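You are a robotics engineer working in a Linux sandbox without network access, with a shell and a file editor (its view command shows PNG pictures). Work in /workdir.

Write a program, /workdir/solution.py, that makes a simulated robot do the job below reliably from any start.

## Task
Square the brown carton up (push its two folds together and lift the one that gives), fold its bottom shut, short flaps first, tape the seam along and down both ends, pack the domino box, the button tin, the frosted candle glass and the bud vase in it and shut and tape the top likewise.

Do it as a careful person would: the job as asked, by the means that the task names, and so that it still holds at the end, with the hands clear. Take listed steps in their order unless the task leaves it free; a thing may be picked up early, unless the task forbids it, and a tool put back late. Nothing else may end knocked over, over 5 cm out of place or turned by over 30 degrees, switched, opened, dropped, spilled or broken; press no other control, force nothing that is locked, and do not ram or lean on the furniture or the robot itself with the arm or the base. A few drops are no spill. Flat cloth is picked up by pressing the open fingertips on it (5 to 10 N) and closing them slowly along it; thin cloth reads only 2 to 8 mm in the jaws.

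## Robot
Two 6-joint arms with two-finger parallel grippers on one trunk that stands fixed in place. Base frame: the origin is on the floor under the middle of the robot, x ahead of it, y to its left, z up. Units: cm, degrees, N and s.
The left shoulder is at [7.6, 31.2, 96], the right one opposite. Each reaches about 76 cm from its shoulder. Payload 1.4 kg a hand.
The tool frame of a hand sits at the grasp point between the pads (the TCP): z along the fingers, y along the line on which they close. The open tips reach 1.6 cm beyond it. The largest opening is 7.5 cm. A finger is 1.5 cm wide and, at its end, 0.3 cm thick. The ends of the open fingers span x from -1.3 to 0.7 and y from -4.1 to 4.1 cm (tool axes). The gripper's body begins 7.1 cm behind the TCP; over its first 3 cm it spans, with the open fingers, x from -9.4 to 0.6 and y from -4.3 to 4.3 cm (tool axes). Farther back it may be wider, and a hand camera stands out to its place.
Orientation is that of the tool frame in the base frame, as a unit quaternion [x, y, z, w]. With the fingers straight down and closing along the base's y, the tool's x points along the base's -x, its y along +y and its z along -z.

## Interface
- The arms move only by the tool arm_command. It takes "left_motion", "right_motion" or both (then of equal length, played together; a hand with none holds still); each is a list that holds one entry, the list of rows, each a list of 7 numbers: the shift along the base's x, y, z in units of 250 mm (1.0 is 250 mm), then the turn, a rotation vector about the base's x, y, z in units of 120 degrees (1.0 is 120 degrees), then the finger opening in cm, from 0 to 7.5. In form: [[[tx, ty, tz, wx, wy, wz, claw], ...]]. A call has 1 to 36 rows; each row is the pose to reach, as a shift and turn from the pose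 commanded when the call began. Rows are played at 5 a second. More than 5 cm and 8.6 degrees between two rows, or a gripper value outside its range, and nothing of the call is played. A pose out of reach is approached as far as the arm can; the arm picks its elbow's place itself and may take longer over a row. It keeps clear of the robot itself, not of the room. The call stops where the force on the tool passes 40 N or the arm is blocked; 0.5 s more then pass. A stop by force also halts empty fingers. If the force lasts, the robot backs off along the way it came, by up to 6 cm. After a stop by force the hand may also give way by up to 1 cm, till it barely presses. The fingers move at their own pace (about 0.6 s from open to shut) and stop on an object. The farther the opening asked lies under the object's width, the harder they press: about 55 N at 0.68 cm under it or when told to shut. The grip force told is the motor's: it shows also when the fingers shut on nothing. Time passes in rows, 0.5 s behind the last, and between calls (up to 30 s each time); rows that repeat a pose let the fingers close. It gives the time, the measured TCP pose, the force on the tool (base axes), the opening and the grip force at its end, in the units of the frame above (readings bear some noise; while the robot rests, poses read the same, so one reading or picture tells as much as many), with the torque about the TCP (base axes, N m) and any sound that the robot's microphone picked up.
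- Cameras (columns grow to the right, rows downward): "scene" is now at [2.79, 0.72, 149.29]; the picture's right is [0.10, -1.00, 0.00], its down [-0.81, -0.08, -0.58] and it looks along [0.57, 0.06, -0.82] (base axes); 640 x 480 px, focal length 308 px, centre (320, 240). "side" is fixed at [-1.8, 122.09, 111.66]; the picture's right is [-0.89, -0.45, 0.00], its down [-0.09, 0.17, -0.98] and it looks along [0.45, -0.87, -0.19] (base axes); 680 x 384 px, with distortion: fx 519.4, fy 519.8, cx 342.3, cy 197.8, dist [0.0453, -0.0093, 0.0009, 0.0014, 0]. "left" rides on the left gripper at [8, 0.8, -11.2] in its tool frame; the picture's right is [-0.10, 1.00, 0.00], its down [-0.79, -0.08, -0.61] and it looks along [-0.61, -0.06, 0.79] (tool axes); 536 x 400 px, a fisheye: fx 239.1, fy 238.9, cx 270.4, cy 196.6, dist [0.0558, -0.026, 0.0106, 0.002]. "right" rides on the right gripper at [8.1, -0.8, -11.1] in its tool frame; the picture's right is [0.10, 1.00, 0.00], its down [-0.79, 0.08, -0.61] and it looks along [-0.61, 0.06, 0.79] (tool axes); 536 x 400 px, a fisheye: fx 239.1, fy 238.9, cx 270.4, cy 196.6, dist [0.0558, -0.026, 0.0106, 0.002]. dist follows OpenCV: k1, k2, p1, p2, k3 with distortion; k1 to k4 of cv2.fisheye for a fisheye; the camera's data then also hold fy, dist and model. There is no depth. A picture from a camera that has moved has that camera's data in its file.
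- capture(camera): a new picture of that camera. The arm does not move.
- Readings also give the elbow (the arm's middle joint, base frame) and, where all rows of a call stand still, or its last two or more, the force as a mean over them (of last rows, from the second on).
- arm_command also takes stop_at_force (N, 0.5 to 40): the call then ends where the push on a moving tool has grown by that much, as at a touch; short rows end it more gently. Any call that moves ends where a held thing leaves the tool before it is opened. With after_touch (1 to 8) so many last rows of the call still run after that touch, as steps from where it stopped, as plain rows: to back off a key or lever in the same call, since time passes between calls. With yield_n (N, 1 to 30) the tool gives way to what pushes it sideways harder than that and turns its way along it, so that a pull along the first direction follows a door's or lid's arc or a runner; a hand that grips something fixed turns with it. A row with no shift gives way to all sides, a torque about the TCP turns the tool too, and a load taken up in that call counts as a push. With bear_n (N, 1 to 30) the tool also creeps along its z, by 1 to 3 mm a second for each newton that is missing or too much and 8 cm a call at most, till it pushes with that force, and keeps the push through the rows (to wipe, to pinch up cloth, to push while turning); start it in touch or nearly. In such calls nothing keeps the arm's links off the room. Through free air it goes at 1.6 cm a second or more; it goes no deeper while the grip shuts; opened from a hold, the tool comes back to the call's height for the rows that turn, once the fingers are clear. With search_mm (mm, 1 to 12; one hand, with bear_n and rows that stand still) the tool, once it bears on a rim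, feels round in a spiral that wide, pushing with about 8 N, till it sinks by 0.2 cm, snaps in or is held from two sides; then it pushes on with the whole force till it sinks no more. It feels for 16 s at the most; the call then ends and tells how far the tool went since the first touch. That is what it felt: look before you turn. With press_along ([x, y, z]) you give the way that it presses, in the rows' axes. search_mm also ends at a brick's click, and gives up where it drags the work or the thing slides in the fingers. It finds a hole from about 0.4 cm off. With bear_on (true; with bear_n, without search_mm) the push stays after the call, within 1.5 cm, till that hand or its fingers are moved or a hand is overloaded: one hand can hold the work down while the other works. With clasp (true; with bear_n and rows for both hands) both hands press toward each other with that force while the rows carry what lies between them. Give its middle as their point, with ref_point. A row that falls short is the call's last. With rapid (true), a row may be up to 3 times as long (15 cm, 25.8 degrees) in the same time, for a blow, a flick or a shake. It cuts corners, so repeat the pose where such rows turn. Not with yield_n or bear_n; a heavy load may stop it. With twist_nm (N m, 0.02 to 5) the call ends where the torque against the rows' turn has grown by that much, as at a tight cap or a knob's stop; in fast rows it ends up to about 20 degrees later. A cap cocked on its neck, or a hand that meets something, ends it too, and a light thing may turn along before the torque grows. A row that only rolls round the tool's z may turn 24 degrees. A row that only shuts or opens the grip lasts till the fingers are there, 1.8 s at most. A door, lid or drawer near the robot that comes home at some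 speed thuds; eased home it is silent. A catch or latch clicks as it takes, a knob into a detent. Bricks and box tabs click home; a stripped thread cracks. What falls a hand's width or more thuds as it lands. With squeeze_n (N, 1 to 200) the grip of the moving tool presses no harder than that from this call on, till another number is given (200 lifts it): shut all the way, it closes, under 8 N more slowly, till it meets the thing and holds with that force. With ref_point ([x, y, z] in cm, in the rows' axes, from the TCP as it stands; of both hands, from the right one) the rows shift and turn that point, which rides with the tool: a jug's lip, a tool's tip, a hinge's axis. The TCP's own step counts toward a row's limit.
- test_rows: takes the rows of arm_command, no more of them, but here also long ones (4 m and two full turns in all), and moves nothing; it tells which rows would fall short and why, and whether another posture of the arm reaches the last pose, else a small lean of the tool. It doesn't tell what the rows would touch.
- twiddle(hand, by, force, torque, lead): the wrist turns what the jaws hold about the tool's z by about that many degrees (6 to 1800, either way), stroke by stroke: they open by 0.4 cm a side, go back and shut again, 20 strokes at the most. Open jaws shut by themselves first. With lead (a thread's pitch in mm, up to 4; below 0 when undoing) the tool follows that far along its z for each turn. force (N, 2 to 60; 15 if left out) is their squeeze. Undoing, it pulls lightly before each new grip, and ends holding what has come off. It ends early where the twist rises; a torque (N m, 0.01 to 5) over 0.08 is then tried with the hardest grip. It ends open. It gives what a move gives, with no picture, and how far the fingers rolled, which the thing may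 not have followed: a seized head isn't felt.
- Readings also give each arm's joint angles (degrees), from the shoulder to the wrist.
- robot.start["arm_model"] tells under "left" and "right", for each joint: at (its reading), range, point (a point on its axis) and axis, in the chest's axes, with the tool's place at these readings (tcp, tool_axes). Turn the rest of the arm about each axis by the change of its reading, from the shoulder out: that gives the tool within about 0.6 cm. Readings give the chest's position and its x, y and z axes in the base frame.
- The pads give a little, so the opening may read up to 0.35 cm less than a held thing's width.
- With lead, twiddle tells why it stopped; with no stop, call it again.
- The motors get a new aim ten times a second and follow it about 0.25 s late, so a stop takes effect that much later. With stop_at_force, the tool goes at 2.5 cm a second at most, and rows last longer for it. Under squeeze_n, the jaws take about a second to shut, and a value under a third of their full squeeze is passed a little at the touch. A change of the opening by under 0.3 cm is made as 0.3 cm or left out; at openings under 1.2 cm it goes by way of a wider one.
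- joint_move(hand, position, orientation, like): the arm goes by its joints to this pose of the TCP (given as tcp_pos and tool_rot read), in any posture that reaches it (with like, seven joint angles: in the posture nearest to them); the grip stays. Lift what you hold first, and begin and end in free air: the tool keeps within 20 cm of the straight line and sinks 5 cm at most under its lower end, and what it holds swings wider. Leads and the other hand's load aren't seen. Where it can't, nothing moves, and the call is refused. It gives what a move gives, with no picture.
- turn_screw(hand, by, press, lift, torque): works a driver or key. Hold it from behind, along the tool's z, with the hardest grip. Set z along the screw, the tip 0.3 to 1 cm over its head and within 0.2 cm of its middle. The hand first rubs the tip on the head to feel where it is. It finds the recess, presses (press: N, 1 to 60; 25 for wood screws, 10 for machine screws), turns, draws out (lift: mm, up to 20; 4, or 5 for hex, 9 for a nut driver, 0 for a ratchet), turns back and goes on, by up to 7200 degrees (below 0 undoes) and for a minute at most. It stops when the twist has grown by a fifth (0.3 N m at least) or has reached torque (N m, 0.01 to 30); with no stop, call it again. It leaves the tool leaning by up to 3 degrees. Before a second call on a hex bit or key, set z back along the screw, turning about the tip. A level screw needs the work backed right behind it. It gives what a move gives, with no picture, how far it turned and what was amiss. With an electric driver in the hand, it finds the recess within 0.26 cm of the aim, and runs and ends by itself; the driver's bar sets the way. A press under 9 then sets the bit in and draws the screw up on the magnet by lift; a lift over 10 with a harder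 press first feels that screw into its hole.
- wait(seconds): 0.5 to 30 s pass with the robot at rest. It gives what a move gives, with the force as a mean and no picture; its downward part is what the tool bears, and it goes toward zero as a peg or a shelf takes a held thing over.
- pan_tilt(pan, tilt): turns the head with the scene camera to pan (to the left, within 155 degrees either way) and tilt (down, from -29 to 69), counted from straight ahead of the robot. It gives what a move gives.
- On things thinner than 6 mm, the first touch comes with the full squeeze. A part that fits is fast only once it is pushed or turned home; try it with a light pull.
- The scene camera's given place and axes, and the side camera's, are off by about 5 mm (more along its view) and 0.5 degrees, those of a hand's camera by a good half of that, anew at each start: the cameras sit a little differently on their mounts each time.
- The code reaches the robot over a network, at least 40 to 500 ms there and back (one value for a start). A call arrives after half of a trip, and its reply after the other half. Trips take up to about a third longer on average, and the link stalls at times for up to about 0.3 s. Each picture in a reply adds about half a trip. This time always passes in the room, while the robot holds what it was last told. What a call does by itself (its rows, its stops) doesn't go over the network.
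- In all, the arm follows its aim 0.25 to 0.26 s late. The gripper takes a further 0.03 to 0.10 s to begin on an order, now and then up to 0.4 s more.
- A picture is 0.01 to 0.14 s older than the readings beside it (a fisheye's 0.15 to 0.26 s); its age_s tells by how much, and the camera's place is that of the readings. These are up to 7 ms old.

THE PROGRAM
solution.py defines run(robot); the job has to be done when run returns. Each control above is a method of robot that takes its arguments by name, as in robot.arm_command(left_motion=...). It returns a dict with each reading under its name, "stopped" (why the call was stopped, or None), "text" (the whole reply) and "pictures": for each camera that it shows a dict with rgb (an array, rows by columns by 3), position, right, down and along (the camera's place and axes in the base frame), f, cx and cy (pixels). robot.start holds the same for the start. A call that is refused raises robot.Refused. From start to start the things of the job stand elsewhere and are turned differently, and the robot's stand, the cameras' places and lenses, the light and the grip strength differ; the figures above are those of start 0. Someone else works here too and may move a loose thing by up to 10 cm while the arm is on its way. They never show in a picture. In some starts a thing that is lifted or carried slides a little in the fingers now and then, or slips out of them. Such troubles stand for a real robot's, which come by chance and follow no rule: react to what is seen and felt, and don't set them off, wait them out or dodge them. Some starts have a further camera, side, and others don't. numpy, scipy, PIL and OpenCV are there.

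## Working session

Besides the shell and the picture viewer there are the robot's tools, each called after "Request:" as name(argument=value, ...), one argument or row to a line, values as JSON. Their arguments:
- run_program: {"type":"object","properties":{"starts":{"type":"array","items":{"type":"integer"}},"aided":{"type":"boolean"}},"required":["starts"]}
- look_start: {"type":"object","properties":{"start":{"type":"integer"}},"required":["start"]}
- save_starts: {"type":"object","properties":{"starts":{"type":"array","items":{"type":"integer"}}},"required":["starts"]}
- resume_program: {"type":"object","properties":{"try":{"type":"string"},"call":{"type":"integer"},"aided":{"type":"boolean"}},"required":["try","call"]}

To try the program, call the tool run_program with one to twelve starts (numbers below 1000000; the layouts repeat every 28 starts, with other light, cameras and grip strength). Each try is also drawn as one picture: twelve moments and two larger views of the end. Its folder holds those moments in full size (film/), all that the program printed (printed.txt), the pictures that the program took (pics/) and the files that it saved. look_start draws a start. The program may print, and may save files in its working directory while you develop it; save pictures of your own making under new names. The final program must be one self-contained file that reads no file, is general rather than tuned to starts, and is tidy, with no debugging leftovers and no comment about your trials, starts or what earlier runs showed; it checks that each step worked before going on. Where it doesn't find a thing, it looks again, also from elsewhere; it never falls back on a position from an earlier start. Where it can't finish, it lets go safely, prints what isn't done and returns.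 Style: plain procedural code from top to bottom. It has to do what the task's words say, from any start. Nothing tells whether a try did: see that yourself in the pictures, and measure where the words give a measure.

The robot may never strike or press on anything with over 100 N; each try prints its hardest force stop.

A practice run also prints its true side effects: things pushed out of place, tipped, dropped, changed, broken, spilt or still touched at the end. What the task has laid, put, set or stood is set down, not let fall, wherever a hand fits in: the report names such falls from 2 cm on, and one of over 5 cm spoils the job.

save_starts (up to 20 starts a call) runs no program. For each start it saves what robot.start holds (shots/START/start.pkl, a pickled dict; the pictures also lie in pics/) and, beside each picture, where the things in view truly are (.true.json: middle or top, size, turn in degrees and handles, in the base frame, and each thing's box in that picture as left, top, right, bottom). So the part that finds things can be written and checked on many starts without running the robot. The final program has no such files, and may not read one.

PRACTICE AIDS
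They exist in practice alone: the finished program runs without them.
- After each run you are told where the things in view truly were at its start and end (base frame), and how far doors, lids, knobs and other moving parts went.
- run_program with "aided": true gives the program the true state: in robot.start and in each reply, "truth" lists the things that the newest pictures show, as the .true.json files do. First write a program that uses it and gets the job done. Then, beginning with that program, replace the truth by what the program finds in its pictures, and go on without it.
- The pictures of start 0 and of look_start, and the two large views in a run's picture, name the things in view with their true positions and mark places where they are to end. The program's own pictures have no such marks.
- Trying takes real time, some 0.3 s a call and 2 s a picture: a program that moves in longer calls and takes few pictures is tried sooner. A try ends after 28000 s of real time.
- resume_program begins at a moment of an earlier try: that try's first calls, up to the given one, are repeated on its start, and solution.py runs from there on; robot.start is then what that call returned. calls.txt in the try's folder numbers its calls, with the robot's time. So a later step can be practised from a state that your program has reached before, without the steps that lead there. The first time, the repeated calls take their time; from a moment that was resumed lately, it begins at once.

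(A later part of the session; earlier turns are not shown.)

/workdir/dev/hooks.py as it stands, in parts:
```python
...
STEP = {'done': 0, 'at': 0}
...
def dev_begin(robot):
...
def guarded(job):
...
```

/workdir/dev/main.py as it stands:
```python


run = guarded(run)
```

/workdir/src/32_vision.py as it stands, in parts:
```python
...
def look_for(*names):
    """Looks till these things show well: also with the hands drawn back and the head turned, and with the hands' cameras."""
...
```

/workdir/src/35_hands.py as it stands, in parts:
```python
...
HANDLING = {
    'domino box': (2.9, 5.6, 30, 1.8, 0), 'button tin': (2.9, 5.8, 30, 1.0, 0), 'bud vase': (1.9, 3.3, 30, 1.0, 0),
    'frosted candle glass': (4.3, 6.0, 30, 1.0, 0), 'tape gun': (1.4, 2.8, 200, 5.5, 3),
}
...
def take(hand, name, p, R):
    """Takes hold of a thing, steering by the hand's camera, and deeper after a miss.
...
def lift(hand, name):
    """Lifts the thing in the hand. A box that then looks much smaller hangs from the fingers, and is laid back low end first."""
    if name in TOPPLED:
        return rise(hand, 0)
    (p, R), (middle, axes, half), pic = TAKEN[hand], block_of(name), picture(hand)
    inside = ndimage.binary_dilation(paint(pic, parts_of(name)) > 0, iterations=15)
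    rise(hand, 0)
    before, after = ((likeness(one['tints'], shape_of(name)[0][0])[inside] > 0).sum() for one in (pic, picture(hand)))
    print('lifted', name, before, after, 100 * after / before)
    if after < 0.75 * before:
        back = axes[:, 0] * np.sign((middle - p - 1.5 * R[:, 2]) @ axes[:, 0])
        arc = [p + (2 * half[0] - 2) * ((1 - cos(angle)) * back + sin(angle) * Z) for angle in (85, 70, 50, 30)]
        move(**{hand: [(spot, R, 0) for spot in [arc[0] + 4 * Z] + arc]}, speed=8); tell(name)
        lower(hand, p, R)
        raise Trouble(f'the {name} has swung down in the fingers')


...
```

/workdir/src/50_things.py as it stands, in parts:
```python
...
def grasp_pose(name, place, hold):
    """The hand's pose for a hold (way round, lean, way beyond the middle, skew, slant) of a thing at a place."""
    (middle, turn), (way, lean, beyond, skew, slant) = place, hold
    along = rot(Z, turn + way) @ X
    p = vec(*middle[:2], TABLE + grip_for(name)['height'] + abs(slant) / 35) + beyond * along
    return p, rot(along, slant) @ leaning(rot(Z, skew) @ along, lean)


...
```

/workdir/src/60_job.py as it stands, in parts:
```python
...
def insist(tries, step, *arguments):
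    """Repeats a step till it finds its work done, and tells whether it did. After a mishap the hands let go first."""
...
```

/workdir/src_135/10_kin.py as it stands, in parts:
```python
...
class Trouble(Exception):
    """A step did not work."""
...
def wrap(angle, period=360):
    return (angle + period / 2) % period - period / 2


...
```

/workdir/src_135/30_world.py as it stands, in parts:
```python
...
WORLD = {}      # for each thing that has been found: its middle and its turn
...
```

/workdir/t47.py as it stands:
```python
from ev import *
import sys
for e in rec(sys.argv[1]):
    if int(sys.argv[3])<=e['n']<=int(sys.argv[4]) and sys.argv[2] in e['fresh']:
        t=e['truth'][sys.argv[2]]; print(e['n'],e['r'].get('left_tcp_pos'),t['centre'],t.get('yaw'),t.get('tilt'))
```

Request:
resume_program(
  try="137_start279",
  call=440,
  aided=true,
)

```text
start 279: the program ran to its end; ended at 816 s after 0 calls; force stops 0; side effects: sold dominoes is still touched; picture: runs/140_start279/film.png
truly, at the start (base frame, cm): brown carton middle [44.4, 3.3, 74.2], turned -58.0 degrees; domino box middle [73.3, 36.3, 75.7], turned 21.0 degrees; brown carton inside top [40.6, 1.0, 81.8], turned -58.0 degrees; button tin middle [66.5, 18.6, 75.7], turned 119.0 degrees; frosted candle glass middle [69.2, -3.7, 77.2], turned 108.0 degrees; bud vase middle [57.2, -27.2, 77.6], turned -42.0 degrees; tall shaker middle [41.5, 26.0, 78.7], turned -81.0 degrees; brown carton front bottom flap middle [36.8, -1.4, 74.2], turned to 0.0 degrees (shut 90.0, open 0.0); brown carton back bottom flap middle [44.7, -14.1, 75.1], turned to 0.0 degrees (shut 90.0, open 0.0); brown carton left bottom flap middle [35.3, 1.8, 74.8], turned to 0.0 degrees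 (shut 90.0, open 0.0); brown carton left wall middle [42.5, 6.3, 74.8], turned to 2.0 degrees (shut 90.0, open 0.0); brown carton back wall middle [52.2, -9.4, 75.1], turned to 178.0 degrees (shut 90.0, open 0.0); brown carton left top flap middle [49.8, 10.8, 74.8], turned to 0.0 degrees (shut 90.0, open 0.0); brown carton front top flap middle [51.9, 8.0, 74.2], turned to 0.0 degrees (shut 90.0, open 0.0); short shaker middle [37.5, 40.0, 76.7], turned -101.0 degrees; brown carton back top flap middle [59.8, -4.8, 75.1], turned to 0.0 degrees (shut 90.0, open 0.0)
truly, at the end (base frame, cm): brown carton middle [36.1, -3.7, 79.2], turned 88.0 degrees; domino box middle [52.4, 34.9, 100.4], turned 5.0 degrees; brown carton inside top [43.8, -4.0, 74.8], turned 88.0 degrees; button tin middle [57.4, 48.0, 75.7], turned -161.0 degrees; frosted candle glass middle [68.0, -16.2, 77.2], turned 105.0 degrees; bud vase middle [68.2, -33.4, 77.6], turned 7.0 degrees; tall shaker middle [41.5, 26.0, 78.7], turned -81.0 degrees; short shaker middle [37.5, 40.0, 76.7], turned -101.0 degrees; brown carton right top flap middle [44.2, 7.3, 87.7], turned to 1.2 degrees (shut 90.0, open 0.0); red tape gun middle [43.1, -43.9, 76.9], turned 36.0 degrees; brown carton left top flap middle [43.4, -15.0, 87.7], turned to -1.5 degrees (shut 90.0, open 0.0); brown carton right wall middle [44.2, 7.4, 79.2], turned to 88.5 degrees (shut 90.0, open 0.0); brown carton left wall middle [43.4, -14.9, 79.2], turned to 88.5 degrees (shut 90.0, open 0.0); brown carton back top flap middle [51.4, -3.8, 88.1], turned to 1.1 degrees (shut 90.0, open 0.0); brown carton right bottom flap middle [44.1, 3.6, 74.6], turned to 90.0 degrees (shut 90.0, open 0.0); brown carton front top flap middle [36.1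, -3.7, 88.1], turned to -0.1 degrees (shut 90.0, open 0.0)
truly, parts that move: brown carton front bottom flap turns from 90 (shut) to 0 (open) degrees: 0 at the start, 0 to 0 on the way, 0 at the end; brown carton back bottom flap turns from 90 (shut) to 0 (open) degrees: 0 at the start, 0 to 0 on the way, 0 at the end; brown carton left bottom flap turns from 90 (shut) to 0 (open) degrees: 0 at the start, 0 to 0 on the way, 0 at the end; brown carton left wall turns from 90 (shut) to 0 (open) degrees: 2 at the start, 2 to 88.5 on the way, 88.5 at the end; brown carton back wall turns from 90 (shut) to 0 (open) degrees: 178 at the start, 91.5 to 178 on the way, 91.5 at the end; brown carton left top flap turns from 90 (shut) to 0 (open) degrees: 0 at the start, -1.5 to 0 on the way, -1.5 at the end; brown carton front top flap turns from 90 (shut) to 0 (open) degrees: 0 at the start, -0.1 to 0 on the way, -0.1 at the end; brown carton back top flap turns from 90 (shut) to 0 (open) degrees: 0 at the start, 0 to 1.1 on the way, 1.1 at the end
```

```bash
cd /workdir && head -24 runs/140_start279/log.txt | cut -c1-150; grep -E 'lifted|Trouble|MARK' runs/140_start279/log.txt; ./py t47.py 140_start279 'domino box' 439 454
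```

```text
END 440 t=816Traceback (most recent call last):
  File "/workdir/t47.py", line 3, in <module>
    for e in rec(sys.argv[1]):
             ~~~^^^^^^^^^^^^^
  File "/workdir/tl.py", line 21, in rec
    f=open(rdir(run)+'/rec.pkl','rb');o=[]
FileNotFoundError: [Errno 2] No such file or directory: '/workdir/runs/140_start279/rec.pkl'
```

```bash
cd /workdir && cat > dev/h1.py <<'E'


def job(robot):
    dev_begin(robot)
    STEP['done'] = 0
    for name, by in (('domino box', 4.0), ('button tin', 2.8)):
        keep = HANDLING[name]
        HANDLING[name] = (*keep[:2], 4, *keep[3:])
        def weak():
            look_for(name)
            p, R = grasp_pose(name, WORLD[name], (0 if abs(wrap(WORLD[name][1])) < 90 else 180, 24, by, 0, 0))
            take('left', name, p + 1.5 * Z, R)
            lift('left', name)
            raise Trouble('held')
        insist(1, weak)
        HANDLING[name] = keep
    look_for('domino box')


run = guarded(job)
E
python build.py dev/h1.py 137_start279 428
```

```text
(no output)
```

Request:
resume_program(
  try="137_start279",
  call=428,
  aided=true,
)

```text
start 279: the program ran to its end; ended at 875 s after 51 calls; force stops 0; side effects: none; picture: runs/141_start279/film.png
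truly, at the start (base frame, cm): brown carton middle [44.4, 3.3, 74.2], turned -58.0 degrees; domino box middle [73.3, 36.3, 75.7], turned 21.0 degrees; brown carton inside top [40.6, 1.0, 81.8], turned -58.0 degrees; button tin middle [66.5, 18.6, 75.7], turned 119.0 degrees; frosted candle glass middle [69.2, -3.7, 77.2], turned 108.0 degrees; bud vase middle [57.2, -27.2, 77.6], turned -42.0 degrees; tall shaker middle [41.5, 26.0, 78.7], turned -81.0 degrees; brown carton front bottom flap middle [36.8, -1.4, 74.2], turned to 0.0 degrees (shut 90.0, open 0.0); brown carton back bottom flap middle [44.7, -14.1, 75.1], turned to 0.0 degrees (shut 90.0, open 0.0); brown carton left bottom flap middle [35.3, 1.8, 74.8], turned to 0.0 degrees (shut 90.0, open 0.0); brown carton left wall middle [42.5, 6.3, 74.8], turned to 2.0 degrees (shut 90.0, open 0.0); brown carton back wall middle [52.2, -9.4, 75.1], turned to 178.0 degrees (shut 90.0, open 0.0); brown carton left top flap middle [49.8, 10.8, 74.8], turned to 0.0 degrees (shut 90.0, open 0.0); brown carton front top flap middle [51.9, 8.0, 74.2], turned to 0.0 degrees (shut 90.0, open 0.0); short shaker middle [37.5, 40.0, 76.7], turned -101.0 degrees; brown carton back top flap middle [59.8, -4.8, 75.1], turned to 0.0 degrees (shut 90.0, open 0.0)
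truly, at the end (base frame, cm): brown carton middle [36.1, -3.7, 79.2], turned 88.0 degrees; domino box middle [61.7, 35.7, 75.7], turned 6.0 degrees; brown carton inside top [43.8, -4.0, 74.8], turned 88.0 degrees; button tin middle [57.8, 48.1, 75.7], turned -158.0 degrees; frosted candle glass middle [68.0, -16.2, 77.2], turned 105.0 degrees; bud vase middle [68.2, -33.4, 77.6], turned 7.0 degrees; short shaker middle [37.5, 40.0, 76.7], turned -101.0 degrees; red tape gun middle [43.1, -43.9, 76.9], turned 36.0 degrees; tall shaker middle [41.5, 26.0, 78.7], turned -81.0 degrees; brown carton left top flap middle [43.4, -15.0, 87.7], turned to -1.5 degrees (shut 90.0, open 0.0); brown carton left wall middle [43.4, -14.9, 79.2], turned to 88.5 degrees (shut 90.0, open 0.0); brown carton right top flap middle [44.2, 7.3, 87.7], turned to 1.2 degrees (shut 90.0, open 0.0); brown carton front top flap middle [36.1, -3.7, 88.1], turned to -0.1 degrees (shut 90.0, open 0.0)
truly, parts that move: brown carton front bottom flap turns from 90 (shut) to 0 (open) degrees: 0 at the start, 0 to 0 on the way, 0 at the end; brown carton back bottom flap turns from 90 (shut) to 0 (open) degrees: 0 at the start, 0 to 0 on the way, 0 at the end; brown carton left bottom flap turns from 90 (shut) to 0 (open) degrees: 0 at the start, 0 to 90 on the way, 90 at the end; brown carton left wall turns from 90 (shut) to 0 (open) degrees: 2 at the start, 2 to 88.5 on the way, 88.5 at the end; brown carton back wall turns from 90 (shut) to 0 (open) degrees: 178 at the start, 91.5 to 178 on the way, 91.5 at the end; brown carton left top flap turns from 90 (shut) to 0 (open) degrees: 0 at the start, -1.5 to 0 on the way, -1.5 at the end; brown carton front top flap turns from 90 (shut) to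 0 (open) degrees: 0 at the start, -0.1 to 0 on the way, -0.1 at the end; brown carton back top flap turns from 90 (shut) to 0 (open) degrees: 0 at the start, 0 to 1.1 on the way, 1.1 at the end
weak t=832: the domino box has swung down in the fingers
GAVE UP weak
weak t=870: the button tin has swung down in the fingers
GAVE UP weak
```

```bash
cd /workdir && grep -v -E 'wait|capture' runs/141_start279/log.txt | cut -c1-110; ./py t47.py 141_start279 'domino box' 439 452;  ./py t47.py 141_start279 'button tin' 461 475
```

```text
MARK 1 weak  428 t=798
    look box [-0.3, 0.2] 0; tin [-0.2, 0.4] 3; vase [-0.8, -0.3]; glass [-0.7, -0.1]; tall [-0.3, 0.2] -3; sho
#430 t=804 | L [64.9 36.3 80.3] e[-0.2 -0.1 -0.1] r[0. 0. 0.] F[ 0. -0.  0.] g7.50  
hand sees domino box 6.6 [-0.2 -0.1  0. ] -0.8 [-0.1 -0.1 -0.1]
#433 t=806 | L [65.2 36.3 80.3] e[ 0.2 -0.   0.5] r[ 0. -1.  0.] F[ 0. -0. -1.] g7.50  
hand sees domino box 6.6 [ 0.1 -0.1  0. ] 0.0 [ 0.1 -0.1  0. ]
#436 t=808 | L [65.3 36.2 78.2] e[ 0.1 -0.1  0.3] r[ 0. -1.  0.] F[-0. -0. -0.] g7.50  
#437 t=812 | L [65.  36.3 77.4] e[-0.1 -0.  -0.5] r[-0.  0.  0.] F[-1. -0.  1.] g4.96  
width domino box 49.6
    domino box c=[61.4, 35.8, 75.7] y=5.0 t=0
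#440 t=814 | L [65.7 36.2 82.4] e[ 0.6 -0.1  1.5] r[ 0. -2.  0.] F[ 1.  0. -3.] g4.96  
#441 t=817 | L [ 56.1  35.2 101.5] e[-0.1 -0.2  0.5] r[-0. -1.  0.] F[ 0.  0. -1.] g4.96  
lifted domino box 22767 10273 45.1
#445 t=823 | L [63.8 36.  82.3] e[-0.1 -0.2 -0.1] r[-0.  0.  0.] F[-0.  0.  0.] g4.96  
    domino box c=[61.2, 35.7, 78.4] y=6.0 t=28
#446 t=824 | L [65.7 36.2 82.7] e[ 0.6 -0.1  0.7] r[ 0. -2.  0.] F[-1. -0. -1.] g4.96  
#447 t=826 | L [65.4 36.2 77.9] e[ 0.3 -0.1  0.3] r[-0. -1.  0.] F[-0.  0. -0.] g4.96  
#448 t=827 | L [65.4 36.2 77.7] e[ 0.3 -0.1  0.1] r[-0. -1.  0.] F[-1.  0.  0.] g4.96  
#449 t=828 | L [65.3 36.1 77.5] e[ 0.1 -0.2 -0.2] r[ 0. -1.  0.] F[-1. -0.  1.] g7.47  
#450 t=829 | L [65.2 36.2 80.9] e[ 0.1 -0.2  0.3] r[-0. -0.  0.] F[-0.  0. -1.] g7.47  
#451 t=832 | L [ 56.4  35.1 101.4] e[ 0.2 -0.2  0.4] r[-0. -1.  0.] F[-0.  0. -1.] g7.47  
IN 
Trouble: the domino box has swung down in the fingers
#452 t=835 | L [ 54.2  34.8 104. ] e[ 0.  -0.2  0. ] r[-0.  0.  0.] F[ 0.  0. -0.] g7.47 | R [ 29.  -42.1 103.
#453 t=838 | L [ 29.8  41.7 106. ] e[-0.2 -0.3  0. ] r[-0.  0.  0.] F[ 1.  0. -1.] g7.47 | R [ 29.9 -42.  106.
MARK 2 weak  453 t=838
    look box [-0.3, 0.2] -1; tin [-0.2, 0.5] 3; vase [-0.8, -0.3]; glass [-0.7, -0.1]; tall [-0.3, 0.2] -2; sh
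#455 t=842 | L [59.8 49.5 80.5] e[ 0.  -0.   0.1] r[0. 0. 0.] F[ 0. -0. -0.] g7.47  
hand sees button tin 7.4 [-0.2 -0.3  0. ] -3.8 [-0.1 -0.3 -0.1]
#458 t=845 | L [59.9 49.6 79.9] e[0.2 0.2 0.2] r[ 0. -0.  1.] F[ 0. -0. -0.] g7.47  
hand sees button tin 7.6 [-0.1 -0.4  0. ] -4.5 [-0.  -0.4 -0.1]
#462 t=848 | L [59.9 49.5 78.1] e[0.1 0.2 0.3] r[ 0. -0.  1.] F[ 0. -0. -1.] g7.47  
#463 t=852 | L [59.7 49.3 77.4] e[-0.1  0.  -0.4] r[ 0. -0.  0.] F[-1. -1.  1.] g5.24  
width button tin 52.4
    button tin c=[57.3, 48.2, 75.7] y=-159.0 t=0
#466 t=854 | L [59.7 49.3 80.5] e[-0.1  0.  -0.3] r[0. 0. 1.] F[-0. -0.  1.] g5.21  
#467 t=856 | L [ 51.5  46.3 100.8] e[ 0.2  0.  -0.2] r[0. 0. 1.] F[-0. -0.  1.] g5.21  
lifted button tin 17019 11944 70.2
#470 t=862 | L [58.6 48.9 81.1] e[-0.3 -0.   0. ] r[0. 0. 1.] F[ 0. -0. -0.] g5.21  
    button tin c=[57.4, 48.0, 77.6] y=-157.0 t=31
#471 t=863 | L [60.  49.4 82.1] e[0.2 0.1 0.3] r[ 0. -1.  1.] F[ 0. -0. -1.] g5.21  
#472 t=865 | L [60.1 49.5 78. ] e[0.3 0.2 0.5] r[ 1. -1.  0.] F[-0. -0. -1.] g5.21  
#473 t=866 | L [60.1 49.5 78. ] e[0.3 0.2 0.3] r[ 1. -1.  0.] F[-1. -1. -0.] g5.21  
#474 t=867 | L [59.8 49.4 77.9] e[0.  0.1 0.1] r[ 1. -0.  0.] F[-0. -0. -0.] g7.50  
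#475 t=868 | L [59.8 49.4 80.6] e[-0.   0.1 -0.2] r[0. 0. 0.] F[-0. -0.  1.] g7.50  
#476 t=870 | L [ 51.5  46.3 100.9] e[ 0.2  0.  -0.1] r[ 0. -0.  0.] F[-0. -0.  0.] g7.50  
IN 
Trouble: the button tin has swung down in the fingers
#477 t=873 | L [ 49.6  45.6 103.8] e[-0.   0.1 -0.2] r[0. 1. 0.] F[ 0. -0.  1.] g7.50 | R [ 29.  -42.1 103.9] 
#478 t=875 | L [ 30.1  42.  106.3] e[0.1 0.  0.3] r[ 0. -1.  1.] F[ 0.  0. -2.] g7.50 | R [ 29.7 -42.1 106. ] 
    look box [-0.3, 0.2] 0; tin [-0.3, 0.3] 7; vase [-0.8, -0.3]; glass [-0.7, -0.1]; tall [-0.3, 0.2] -3; sho
END 479 t=875
439 [65.64, 36.18, 77.63] [61.4, 35.8, 75.7] 5.0 0
440 [66.33, 36.18, 82.63] [63.1, 35.9, 78.2] 6.0 30
441 [56.69, 35.16, 101.74] [53.6, 34.9, 97.5] 6.0 29
442 [56.49, 35.12, 102.15] [53.4, 34.8, 98.0] 6.0 29
443 [56.49, 35.12, 102.16] [53.4, 34.8, 98.0] 6.0 29
444 [56.49, 35.12, 102.16] [53.4, 34.8, 98.0] 6.0 29
445 [64.41, 35.96, 82.55] [61.2, 35.7, 78.4] 6.0 28
446 [66.34, 36.15, 82.93] [62.6, 35.8, 78.1] 6.0 27
447 [66.05, 36.13, 78.16] [61.9, 35.8, 75.9] 6.0 2
448 [66.01, 36.13, 77.9] [61.8, 35.8, 75.8] 6.0 1
449 [65.93, 36.09, 77.75] [61.7, 35.7, 75.7] 6.0 0
450 [65.82, 36.12, 81.11] [61.7, 35.7, 75.7] 6.0 0
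451 [57.03, 35.1, 101.58] [61.7, 35.7, 75.7] 6.0 0
452 [54.87, 34.76, 104.32] [61.7, 35.7, 75.7] 6.0 0
461 [60.35, 49.58, 79.68] [57.4, 48.0, 75.7] -161.0 0
462 [60.45, 49.57, 78.32] [57.4, 48.0, 75.7] -161.0 0
463 [60.28, 49.44, 77.58] [57.3, 48.2, 75.7] -159.0 0
464 [60.28, 49.44, 77.58] [57.3, 48.2, 75.7] -159.0 0
465 [60.28, 49.44, 77.58] [57.3, 48.2, 75.7] -159.0 0
466 [60.32, 49.44, 80.68] [57.9, 48.3, 77.3] -157.0 20
467 [52.05, 46.45, 101.03] [49.9, 45.4, 97.6] -157.0 24
468 [51.89, 46.39, 101.31] [49.8, 45.4, 97.8] -157.0 26
469 [51.89, 46.39, 101.31] [49.8, 45.4, 97.8] -157.0 26
470 [59.26, 49.03, 81.28] [57.4, 48.0, 77.6] -157.0 31
471 [60.59, 49.54, 82.33] [58.8, 48.5, 78.6] -157.0 32
472 [60.73, 49.61, 78.27] [57.9, 48.2, 76.0] -158.0 4
473 [60.64, 49.62, 78.12] [57.8, 48.1, 75.9] -158.0 2
474 [60.4, 49.51, 78.06] [57.8, 48.1, 75.7] -158.0 0
475 [60.34, 49.5, 80.75] [57.8, 48.1, 75.7] -158.0 0
```

```bash
cd /workdir && sed -i 's/if after < 0.75 \* before/if after < 0.8 * before/' src/35_hands.py && rm -rf src_142 && cp -r src src_142 && python build.py dev/main.py
```

```text
(no output)
```

Request:
run_program(
  starts=[224,225,226,227,228,229,230,231,233,235,236,237],
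  aided=true,
)

```text
start 224: the program ran to its end; ended at 1408 s after 687 calls; force stops 0; side effects: none; picture: runs/142_start224/film.png
truly, at the start (base frame, cm): domino box middle [59.1, 27.3, 75.7], turned 164.0 degrees; brown carton inside top [47.5, 4.4, 81.8], turned -109.0 degrees; button tin middle [66.0, 39.7, 75.7], turned -44.0 degrees; frosted candle glass middle [42.8, -30.8, 77.2], turned -21.0 degrees; bud vase middle [64.6, -17.7, 77.6], turned -165.0 degrees; brown carton right bottom flap middle [37.7, -11.8, 74.4], turned to -0.0 degrees (shut 90.0, open 0.0); brown carton back bottom flap middle [38.5, -8.4, 75.1], turned to 0.0 degrees (shut 90.0, open 0.0); short shaker middle [42.5, 35.0, 76.7], turned -101.0 degrees; brown carton back wall middle [46.9, -11.2, 75.1], turned to 178.0 degrees (shut 90.0, open 0.0); brown carton front bottom flap middle [43.3, 5.8, 74.2], turned to 0.0 degrees (shut 90.0, open 0.0); brown carton back top flap middle [55.3, -14.1, 75.1], turned to 0.0 degrees (shut 90.0, open 0.0); brown carton left bottom flap middle [44.8, 9.0, 74.8], turned to 0.0 degrees (shut 90.0, open 0.0); tall shaker middle [46.5, 21.0, 78.7], turned -81.0 degrees; brown carton left wall middle [52.9, 6.3, 74.8], turned to 2.0 degrees (shut 90.0, open 0.0); brown carton front top flap middle [60.2, 0.1, 74.2], turned to 0.0 degrees (shut 90.0, open 0.0); brown carton left top flap middle [60.9, 3.6, 74.8], turned to 0.0 degrees (shut 90.0, open 0.0)
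truly, at the end (base frame, cm): brown carton middle [43.4, -5.8, 79.2], turned 167.0 degrees; domino box middle [48.1, 5.6, 76.3], turned 165.0 degrees; brown carton inside top [45.1, 1.7, 74.8], turned 167.0 degrees; button tin middle [45.4, -1.8, 76.3], turned -9.0 degrees; frosted candle glass middle [36.7, 0.4, 77.9], turned 140.0 degrees; bud vase middle [37.4, 7.6, 78.3], turned -55.0 degrees; short shaker middle [42.5, 35.0, 76.7], turned -101.0 degrees; tall shaker middle [46.5, 21.0, 78.7], turned -81.0 degrees; red tape gun middle [55.2, -45.7, 76.9], turned 5.0 degrees; brown carton right top flap middle [37.8, 3.5, 83.9], turned to 90.0 degrees (shut 90.0, open 0.0); brown carton back top flap middle [45.6, 5.5, 84.3], turned to 90.3 degrees (shut 90.0, open 0.0)
truly, parts that move: brown carton right bottom flap turns from 90 (shut) to 0 (open) degrees: -0 at the start, -0 to 159.6 on the way, 89.7 at the end; brown carton back bottom flap turns from 90 (shut) to 0 (open) degrees: 0 at the start, -11.9 to 90.4 on the way, 90 at the end; brown carton back wall turns from 90 (shut) to 0 (open) degrees: 178 at the start, 49.8 to 178 on the way, 91.5 at the end; brown carton front bottom flap turns from 90 (shut) to 0 (open) degrees: 0 at the start, -4.5 to 90.4 on the way, 90 at the end; brown carton back top flap turns from 90 (shut) to 0 (open) degrees: 0 at the start, -1.2 to 90.3 on the way, 90.3 at the end; brown carton left bottom flap turns from 90 (shut) to 0 (open) degrees: 0 at the start, 0 to 171.9 on the way, 89.7 at the end; brown carton left wall turns from 90 (shut) to 0 (open) degrees: 2 at the start, 2 to 130.2 on the way, 88.5 at the end; brown carton front top flap turns from 90 (shut) to 0 (open) degrees: 0 at the start, -9.8 to 90.3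 on the way, 90.3 at the end
make_room t=177: the frosted candle glass is not where it was

start 225: the program ran to its end; ended at 1245 s after 709 calls; force stops 0; side effects: none; picture: runs/142_start225/film.png
truly, at the start (base frame, cm): brown carton middle [33.3, 4.8, 74.2], turned -94.0 degrees; domino box middle [46.7, 23.7, 75.7], turned 36.0 degrees; brown carton inside top [28.9, 5.1, 81.8], turned -94.0 degrees; button tin middle [60.7, 35.5, 75.7], turned -139.0 degrees; frosted candle glass middle [56.8, -15.4, 77.2], turned 36.0 degrees; bud vase middle [49.5, -27.3, 77.6], turned 168.0 degrees; brown carton back wall middle [32.4, -10.2, 75.1], turned to 178.0 degrees (shut 90.0, open 0.0); short shaker middle [27.5, 40.0, 76.7], turned -101.0 degrees; brown carton back bottom flap middle [23.5, -9.6, 75.1], turned to 0.0 degrees (shut 90.0, open 0.0); brown carton back top flap middle [41.3, -10.7, 75.1], turned to 0.0 degrees (shut 90.0, open 0.0); brown carton front bottom flap middle [24.4, 5.4, 74.2], turned to 0.0 degrees (shut 90.0, open 0.0); brown carton left wall middle [33.5, 8.3, 74.8], turned to 2.0 degrees (shut 90.0, open 0.0); brown carton front top flap middle [42.2, 4.3, 74.2], turned to 0.0 degrees (shut 90.0, open 0.0); tall shaker middle [31.5, 26.0, 78.7], turned -81.0 degrees; brown carton left bottom flap middle [25.1, 8.8, 74.8], turned to 0.0 degrees (shut 90.0, open 0.0); brown carton left top flap middle [42.0, 7.8, 74.8], turned to 0.0 degrees (shut 90.0, open 0.0)
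truly, at the end (base frame, cm): brown carton middle [41.5, -5.2, 79.2], turned 167.0 degrees; domino box middle [46.0, 5.5, 76.3], turned -15.0 degrees; brown carton inside top [43.2, 2.3, 74.8], turned 167.0 degrees; button tin middle [43.7, -1.2, 76.3], turned 168.0 degrees; frosted candle glass middle [35.2, 1.0, 77.9], turned 46.0 degrees; bud vase middle [35.5, 8.2, 78.3], turned -163.0 degrees; short shaker middle [27.5, 40.0, 76.7], turned -101.0 degrees; tall shaker middle [31.5, 26.0, 78.7], turned -81.0 degrees; red tape gun middle [40.2, -40.9, 76.9], turned 6.0 degrees; brown carton back top flap middle [43.7, 6.1, 84.3], turned to 90.3 degrees (shut 90.0, open 0.0); brown carton right top flap middle [35.8, 4.0, 83.9], turned to 90.0 degrees (shut 90.0, open 0.0); brown carton back wall middle [44.5, 9.9, 79.2], turned to 91.4 degrees (shut 90.0, open 0.0)
truly, parts that move: brown carton back wall turns from 90 (shut) to 0 (open) degrees: 178 at the start, 54.7 to 178 on the way, 91.4 at the end; brown carton back bottom flap turns from 90 (shut) to 0 (open) degrees: 0 at the start, -5.8 to 90.4 on the way, 90 at the end; brown carton back top flap turns from 90 (shut) to 0 (open) degrees: 0 at the start, -1.6 to 90.3 on the way, 90.3 at the end; brown carton front bottom flap turns from 90 (shut) to 0 (open) degrees: 0 at the start, -6.2 to 90.3 on the way, 90 at the end; brown carton left wall turns from 90 (shut) to 0 (open) degrees: 2 at the start, 2 to 125.3 on the way, 88.6 at the end; brown carton front top flap turns from 90 (shut) to 0 (open) degrees: 0 at the start, -17.1 to 90.3 on the way, 90.3 at the end; brown carton left bottom flap turns from 90 (shut) to 0 (open) degrees: 0 at the start, 0 to 170 on the way, 89.7 at the end; brown carton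 left top flap turns from 90 (shut) to 0 (open) degrees: 0 at the start, -5.6 to 138.4 on the way, 90 at the end

start 226: the program ran to its end; ended at 1296 s after 696 calls; force stops 0; side effects: none; picture: runs/142_start226/film.png
truly, at the start (base frame, cm): brown carton middle [45.9, 0.6, 74.2], turned -94.0 degrees; domino box middle [76.9, 38.0, 75.7], turned -177.0 degrees; brown carton inside top [41.4, 0.9, 81.8], turned -94.0 degrees; button tin middle [66.2, 24.9, 75.7], turned 152.0 degrees; frosted candle glass middle [71.4, -9.8, 77.2], turned 155.0 degrees; bud vase middle [73.3, -26.9, 77.6], turned -66.0 degrees; brown carton back bottom flap middle [35.9, -13.7, 75.1], turned to 0.0 degrees (shut 90.0, open 0.0); brown carton right bottom flap middle [36.0, -17.3, 74.4], turned to -0.0 degrees (shut 90.0, open 0.0); brown carton front bottom flap middle [37.0, 1.2, 74.2], turned to 0.0 degrees (shut 90.0, open 0.0); brown carton left bottom flap middle [37.6, 4.7, 74.8], turned to 0.0 degrees (shut 90.0, open 0.0); short shaker middle [42.5, 40.0, 76.7], turned -101.0 degrees; brown carton back wall middle [44.7, -14.4, 75.1], turned to 178.0 degrees (shut 90.0, open 0.0); brown carton left wall middle [46.1, 4.1, 74.8], turned to 2.0 degrees (shut 90.0, open 0.0); tall shaker middle [46.5, 26.0, 78.7], turned -81.0 degrees; brown carton back top flap middle [53.6, -15.0, 75.1], turned to 0.0 degrees (shut 90.0, open 0.0); brown carton front top flap middle [54.7, -0.1, 74.2], turned to 0.0 degrees (shut 90.0, open 0.0)
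truly, at the end (base frame, cm): brown carton middle [43.8, -4.8, 79.2], turned 169.0 degrees; domino box middle [48.1, 6.5, 76.3], turned -12.0 degrees; brown carton inside top [45.3, 2.7, 74.8], turned 169.0 degrees; button tin middle [45.9, -0.4, 76.3], turned 174.0 degrees; frosted candle glass middle [37.2, 1.2, 77.9], turned -66.0 degrees; bud vase middle [37.4, 8.7, 78.3], turned 112.0 degrees; short shaker middle [42.4, 40.0, 76.7], turned -100.0 degrees; tall shaker middle [46.5, 26.0, 78.7], turned -81.0 degrees; red tape gun middle [54.3, -40.8, 76.9], turned 6.0 degrees; brown carton back top flap middle [45.7, 6.6, 84.3], turned to 90.3 degrees (shut 90.0, open 0.0); brown carton right top flap middle [37.9, 4.2, 83.9], turned to 90.0 degrees (shut 90.0, open 0.0); brown carton back wall middle [46.4, 10.3, 79.2], turned to 91.4 degrees (shut 90.0, open 0.0)
truly, parts that move: brown carton back bottom flap turns from 90 (shut) to 0 (open) degrees: 0 at the start, -8 to 90.3 on the way, 90 at the end; brown carton right bottom flap turns from 90 (shut) to 0 (open) degrees: -0 at the start, -0 to 160.3 on the way, 89.7 at the end; brown carton front bottom flap turns from 90 (shut) to 0 (open) degrees: 0 at the start, -5.9 to 90.4 on the way, 90 at the end; brown carton left bottom flap turns from 90 (shut) to 0 (open) degrees: 0 at the start, 0 to 169.1 on the way, 89.7 at the end; brown carton back wall turns from 90 (shut) to 0 (open) degrees: 178 at the start, 52.1 to 178 on the way, 91.4 at the end; brown carton left wall turns from 90 (shut) to 0 (open) degrees: 2 at the start, 2 to 127.9 on the way, 88.6 at the end; brown carton back top flap turns from 90 (shut) to 0 (open) degrees: 0 at the start, -0.9 to 90.3 on the way, 90.3 at the end; brown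 carton front top flap turns from 90 (shut) to 0 (open) degrees: 0 at the start, -16.6 to 90.3 on the way, 90.3 at the end
pack t=763: the domino box is not where it was
pack t=789: stopped in row 6 (left hand): the held thing left the tool; the comman

start 227: the program ran to its end; ended at 1352 s after 775 calls; force stops 0; side effects: none; picture: runs/142_start227/film.png
truly, at the start (base frame, cm): brown carton middle [34.5, 5.5, 74.2], turned -90.0 degrees; domino box middle [55.8, 20.7, 75.7], turned -171.0 degrees; brown carton inside top [30.0, 5.5, 81.8], turned -90.0 degrees; button tin middle [54.7, 30.5, 75.7], turned 125.0 degrees; frosted candle glass middle [54.8, -4.5, 77.2], turned -79.0 degrees; bud vase middle [51.6, -26.7, 77.6], turned -38.0 degrees; red tape gun middle [39.9, -40.8, 76.9], turned 6.0 degrees; short shaker middle [27.5, 40.0, 76.7], turned -101.0 degrees; tall shaker middle [31.5, 26.0, 78.7], turned -81.0 degrees; brown carton right bottom flap middle [26.0, -13.0, 74.4], turned to -0.0 degrees (shut 90.0, open 0.0); brown carton right wall middle [34.5, -13.0, 74.4], turned to 2.0 degrees (shut 90.0, open 0.0); brown carton back bottom flap middle [25.6, -9.5, 75.1], turned to 0.0 degrees (shut 90.0, open 0.0); brown carton right top flap middle [43.0, -13.0, 74.4], turned to -0.0 degrees (shut 90.0, open 0.0); brown carton back wall middle [34.5, -9.5, 75.1], turned to 178.0 degrees (shut 90.0, open 0.0); brown carton back top flap middle [43.4, -9.5, 75.1], turned to 0.0 degrees (shut 90.0, open 0.0)
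truly, at the end (base frame, cm): brown carton middle [42.1, -5.2, 79.2], turned 169.0 degrees; domino box middle [47.4, 5.4, 76.4], turned 168.0 degrees; brown carton inside top [43.6, 2.3, 74.8], turned 169.0 degrees; button tin middle [44.1, -1.2, 76.3], turned 172.0 degrees; frosted candle glass middle [36.0, 0.6, 77.9], turned -94.0 degrees; bud vase middle [36.0, 8.3, 78.3], turned -7.0 degrees; short shaker middle [27.5, 40.0, 76.7], turned -101.0 degrees; tall shaker middle [31.5, 26.0, 78.7], turned -81.0 degrees; red tape gun middle [40.0, -40.7, 76.9], turned 6.0 degrees; brown carton back top flap middle [44.0, 6.1, 84.3], turned to 90.3 degrees (shut 90.0, open 0.0); brown carton back wall middle [44.8, 9.9, 79.2], turned to 91.3 degrees (shut 90.0, open 0.0); brown carton right top flap middle [36.2, 3.8, 83.9], turned to 90.0 degrees (shut 90.0, open 0.0)
truly, parts that move: brown carton right bottom flap turns from 90 (shut) to 0 (open) degrees: -0 at the start, -0 to 157.3 on the way, 89.8 at the end; brown carton right wall turns from 90 (shut) to 0 (open) degrees: 2 at the start, 2 to 88.7 on the way, 88.7 at the end; brown carton back bottom flap turns from 90 (shut) to 0 (open) degrees: 0 at the start, -6.3 to 90.4 on the way, 90 at the end; brown carton right top flap turns from 90 (shut) to 0 (open) degrees: -0 at the start, -4.7 to 110.8 on the way, 90 at the end; brown carton back wall turns from 90 (shut) to 0 (open) degrees: 178 at the start, 54.4 to 178 on the way, 91.3 at the end; brown carton back top flap turns from 90 (shut) to 0 (open) degrees: 0 at the start, -0.8 to 90.3 on the way, 90.3 at the end; brown carton left wall turns from 90 (shut) to 0 (open) degrees: 2 at the start, 2 to 125.6 on the way, 88.7 at the end; brown carton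 left top flap turns from 90 (shut) to 0 (open) degrees: 0 at the start, -5.5 to 138.5 on the way, 90 at the end
make_room t=187: the bud vase is not where it was
pack t=758: stopped in row 6 (left hand): the held thing left the tool; the comman
pack t=813: the domino box is not where it was
pack t=834: the domino box was missed
pack t=849: the domino box is not where it was
pack t=872: the domino box was missed

start 228: the program ran to its end; ended at 1329 s after 705 calls; force stops 0; side effects: none; picture: runs/142_start228/film.png
truly, at the start (base frame, cm): brown carton middle [30.2, -5.4, 74.2], turned -66.0 degrees; domino box middle [64.3, 27.1, 75.7], turned 155.0 degrees; brown carton inside top [26.2, -7.2, 81.8], turned -66.0 degrees; button tin middle [54.3, 15.8, 75.7], turned -42.0 degrees; frosted candle glass middle [53.7, -10.8, 77.2], turned -112.0 degrees; bud vase middle [56.2, -21.0, 77.6], turned 88.0 degrees; short shaker middle [27.5, 40.0, 76.7], turned -101.0 degrees; brown carton back wall middle [36.4, -19.1, 75.1], turned to 178.0 degrees (shut 90.0, open 0.0); brown carton back bottom flap middle [28.3, -22.7, 75.1], turned to 0.0 degrees (shut 90.0, open 0.0); brown carton front bottom flap middle [22.1, -9.0, 74.2], turned to 0.0 degrees (shut 90.0, open 0.0); brown carton left wall middle [28.8, -2.2, 74.8], turned to 2.0 degrees (shut 90.0, open 0.0); brown carton left bottom flap middle [21.0, -5.7, 74.8], turned to 0.0 degrees (shut 90.0, open 0.0); brown carton back top flap middle [44.5, -15.4, 75.1], turned to 0.0 degrees (shut 90.0, open 0.0); tall shaker middle [31.5, 26.0, 78.7], turned -81.0 degrees; brown carton front top flap middle [38.3, -1.8, 74.2], turned to 0.0 degrees (shut 90.0, open 0.0);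 brown carton right top flap middle [45.6, -18.8, 74.4], turned to -0.0 degrees (shut 90.0, open 0.0)
truly, at the end (base frame, cm): brown carton middle [41.0, -5.5, 79.2], turned 167.0 degrees; domino box middle [45.6, 5.4, 76.3], turned 167.0 degrees; brown carton inside top [42.6, 2.0, 74.8], turned 167.0 degrees; button tin middle [43.3, -1.3, 76.3], turned -15.0 degrees; frosted candle glass middle [34.4, 0.7, 77.9], turned -38.0 degrees; bud vase middle [35.1, 8.5, 78.3], turned 113.0 degrees; short shaker middle [27.5, 40.0, 76.7], turned -101.0 degrees; tall shaker middle [31.5, 26.0, 78.7], turned -81.0 degrees; red tape gun middle [40.0, -40.8, 76.9], turned 5.0 degrees; brown carton back top flap middle [43.1, 5.8, 84.3], turned to 90.3 degrees (shut 90.0, open 0.0); brown carton back wall middle [44.0, 9.5, 79.2], turned to 91.4 degrees (shut 90.0, open 0.0); brown carton right top flap middle [35.3, 3.7, 83.9], turned to 90.0 degrees (shut 90.0, open 0.0)
truly, parts that move: brown carton back wall turns from 90 (shut) to 0 (open) degrees: 178 at the start, 55.7 to 178 on the way, 91.4 at the end; brown carton back bottom flap turns from 90 (shut) to 0 (open) degrees: 0 at the start, -5.8 to 90.4 on the way, 90 at the end; brown carton front bottom flap turns from 90 (shut) to 0 (open) degrees: 0 at the start, -5.7 to 90.3 on the way, 90 at the end; brown carton left wall turns from 90 (shut) to 0 (open) degrees: 2 at the start, 2 to 124.3 on the way, 88.6 at the end; brown carton left bottom flap turns from 90 (shut) to 0 (open) degrees: 0 at the start, 0 to 167.5 on the way, 89.7 at the end; brown carton back top flap turns from 90 (shut) to 0 (open) degrees: 0 at the start, -1.2 to 90.3 on the way, 90.3 at the end; brown carton front top flap turns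 from 90 (shut) to 0 (open) degrees: 0 at the start, -8.8 to 90.3 on the way, 90.3 at the end; brown carton right top flap turns from 90 (shut) to 0 (open) degrees: -0 at the start, -1.6 to 112.7 on the way, 90 at the end

start 229: the program ran to its end; ended at 1229 s after 669 calls; force stops 0; side effects: none; picture: runs/142_start229/film.png
truly, at the start (base frame, cm): brown carton middle [40.0, 0.5, 74.2], turned -64.0 degrees; domino box middle [59.5, 24.2, 75.7], turned 39.0 degrees; brown carton inside top [35.9, -1.4, 81.8], turned -64.0 degrees; button tin middle [51.2, 42.5, 75.7], turned -45.0 degrees; frosted candle glass middle [64.0, 0.1, 77.2], turned 93.0 degrees; bud vase middle [61.6, -25.0, 77.6], turned 88.0 degrees; tall shaker middle [41.5, 26.0, 78.7], turned -81.0 degrees; brown carton back bottom flap middle [38.5, -16.8, 75.1], turned to 0.0 degrees (shut 90.0, open 0.0); brown carton front bottom flap middle [31.9, -3.3, 74.2], turned to 0.0 degrees (shut 90.0, open 0.0); brown carton left bottom flap middle [30.8, 0.0, 74.8], turned to 0.0 degrees (shut 90.0, open 0.0); short shaker middle [37.5, 40.0, 76.7], turned -101.0 degrees; brown carton left wall middle [38.4, 3.7, 74.8], turned to 2.0 degrees (shut 90.0, open 0.0); brown carton left top flap middle [46.1, 7.4, 74.8], turned to 0.0 degrees (shut 90.0, open 0.0); brown carton back wall middle [46.5, -13.0, 75.1], turned to 178.0 degrees (shut 90.0, open 0.0); brown carton front top flap middle [48.0, 4.4, 74.2], turned to 0.0 degrees (shut 90.0, open 0.0); brown carton back top flap middle [54.5, -9.1, 75.1], turned to 0.0 degrees (shut 90.0, open 0.0)
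truly, at the end (base frame, cm): brown carton middle [41.5, -5.7, 79.2], turned 167.0 degrees; domino box middle [46.2, 4.8, 76.3], turned -15.0 degrees; brown carton inside top [43.3, 1.8, 74.8], turned 167.0 degrees; button tin middle [43.8, -1.9, 76.3], turned -10.0 degrees; frosted candle glass middle [34.7, 0.7, 77.9], turned -141.0 degrees; bud vase middle [36.0, 8.6, 78.3], turned -146.0 degrees; short shaker middle [37.5, 40.0, 76.7], turned -101.0 degrees; tall shaker middle [41.5, 26.0, 78.7], turned -81.0 degrees; red tape gun middle [49.1, -40.4, 76.9], turned 6.0 degrees; brown carton back top flap middle [43.9, 5.6, 84.3], turned to 90.3 degrees (shut 90.0, open 0.0); brown carton right top flap middle [36.0, 3.6, 83.9], turned to 90.0 degrees (shut 90.0, open 0.0); brown carton back wall middle [44.8, 9.3, 79.2], turned to 91.4 degrees (shut 90.0, open 0.0)
truly, parts that move: brown carton back bottom flap turns from 90 (shut) to 0 (open) degrees: 0 at the start, -6.2 to 90.3 on the way, 90 at the end; brown carton front bottom flap turns from 90 (shut) to 0 (open) degrees: 0 at the start, -6.1 to 90.4 on the way, 90 at the end; brown carton left bottom flap turns from 90 (shut) to 0 (open) degrees: 0 at the start, 0 to 170.2 on the way, 89.7 at the end; brown carton left wall turns from 90 (shut) to 0 (open) degrees: 2 at the start, 2 to 125.8 on the way, 88.6 at the end; brown carton left top flap turns from 90 (shut) to 0 (open) degrees: 0 at the start, -5.6 to 138.1 on the way, 90 at the end; brown carton back wall turns from 90 (shut) to 0 (open) degrees: 178 at the start, 54.2 to 178 on the way, 91.4 at the end; brown carton front top flap turns from 90 (shut) to 0 (open) degrees: 0 at the start, -17.4 to 90.3 on the way, 90.3 at the end; brown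 carton back top flap turns from 90 (shut) to 0 (open) degrees: 0 at the start, -0.3 to 90.3 on the way, 90.3 at the end
make_room t=154: the domino box is not where it was

start 230: the program ran to its end; ended at 1168 s after 671 calls; force stops 0; side effects: none; picture: runs/142_start230/film.png
truly, at the start (base frame, cm): brown carton middle [46.4, -4.3, 74.2], turned -82.0 degrees; domino box middle [64.8, 27.9, 75.7], turned 166.0 degrees; brown carton inside top [42.0, -4.9, 81.8], turned -82.0 degrees; button tin middle [64.5, 39.4, 75.7], turned 34.0 degrees; frosted candle glass middle [64.4, 0.4, 77.2], turned -70.0 degrees; bud vase middle [70.5, -11.4, 77.6], turned -121.0 degrees; tall shaker middle [46.5, 26.0, 78.7], turned -81.0 degrees; short shaker middle [42.5, 40.0, 76.7], turned -101.0 degrees; brown carton left bottom flap middle [37.5, -2.0, 74.8], turned to 0.0 degrees (shut 90.0, open 0.0); brown carton left wall middle [45.9, -0.8, 74.8], turned to 2.0 degrees (shut 90.0, open 0.0); brown carton back bottom flap middle [39.8, -20.4, 75.1], turned to 0.0 degrees (shut 90.0, open 0.0); brown carton front bottom flap middle [37.6, -5.6, 74.2], turned to 0.0 degrees (shut 90.0, open 0.0); red tape gun middle [54.9, -40.8, 76.9], turned 6.0 degrees; brown carton left top flap middle [54.3, 0.4, 74.8], turned to 0.0 degrees (shut 90.0, open 0.0); brown carton back wall middle [48.6, -19.1, 75.1], turned to 178.0 degrees (shut 90.0, open 0.0); brown carton front top flap middle [55.2, -3.0, 74.2], turned to 0.0 degrees (shut 90.0, open 0.0)
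truly, at the end (base frame, cm): brown carton middle [43.1, -4.8, 79.2], turned 170.0 degrees; domino box middle [47.8, 5.9, 76.4], turned 169.0 degrees; brown carton inside top [44.5, 2.7, 74.8], turned 170.0 degrees; button tin middle [46.1, -0.6, 76.3], turned -12.0 degrees; frosted candle glass middle [36.7, 1.2, 77.9], turned 48.0 degrees; bud vase middle [37.0, 8.5, 78.3], turned 30.0 degrees; short shaker middle [42.5, 40.0, 76.7], turned -101.0 degrees; tall shaker middle [46.5, 26.0, 78.7], turned -81.0 degrees; red tape gun middle [55.0, -41.1, 76.9], turned 7.0 degrees; brown carton back top flap middle [44.8, 6.6, 84.3], turned to 90.3 degrees (shut 90.0, open 0.0); brown carton back wall middle [45.5, 10.4, 79.2], turned to 91.4 degrees (shut 90.0, open 0.0); brown carton right top flap middle [37.1, 4.1, 83.9], turned to 90.0 degrees (shut 90.0, open 0.0)
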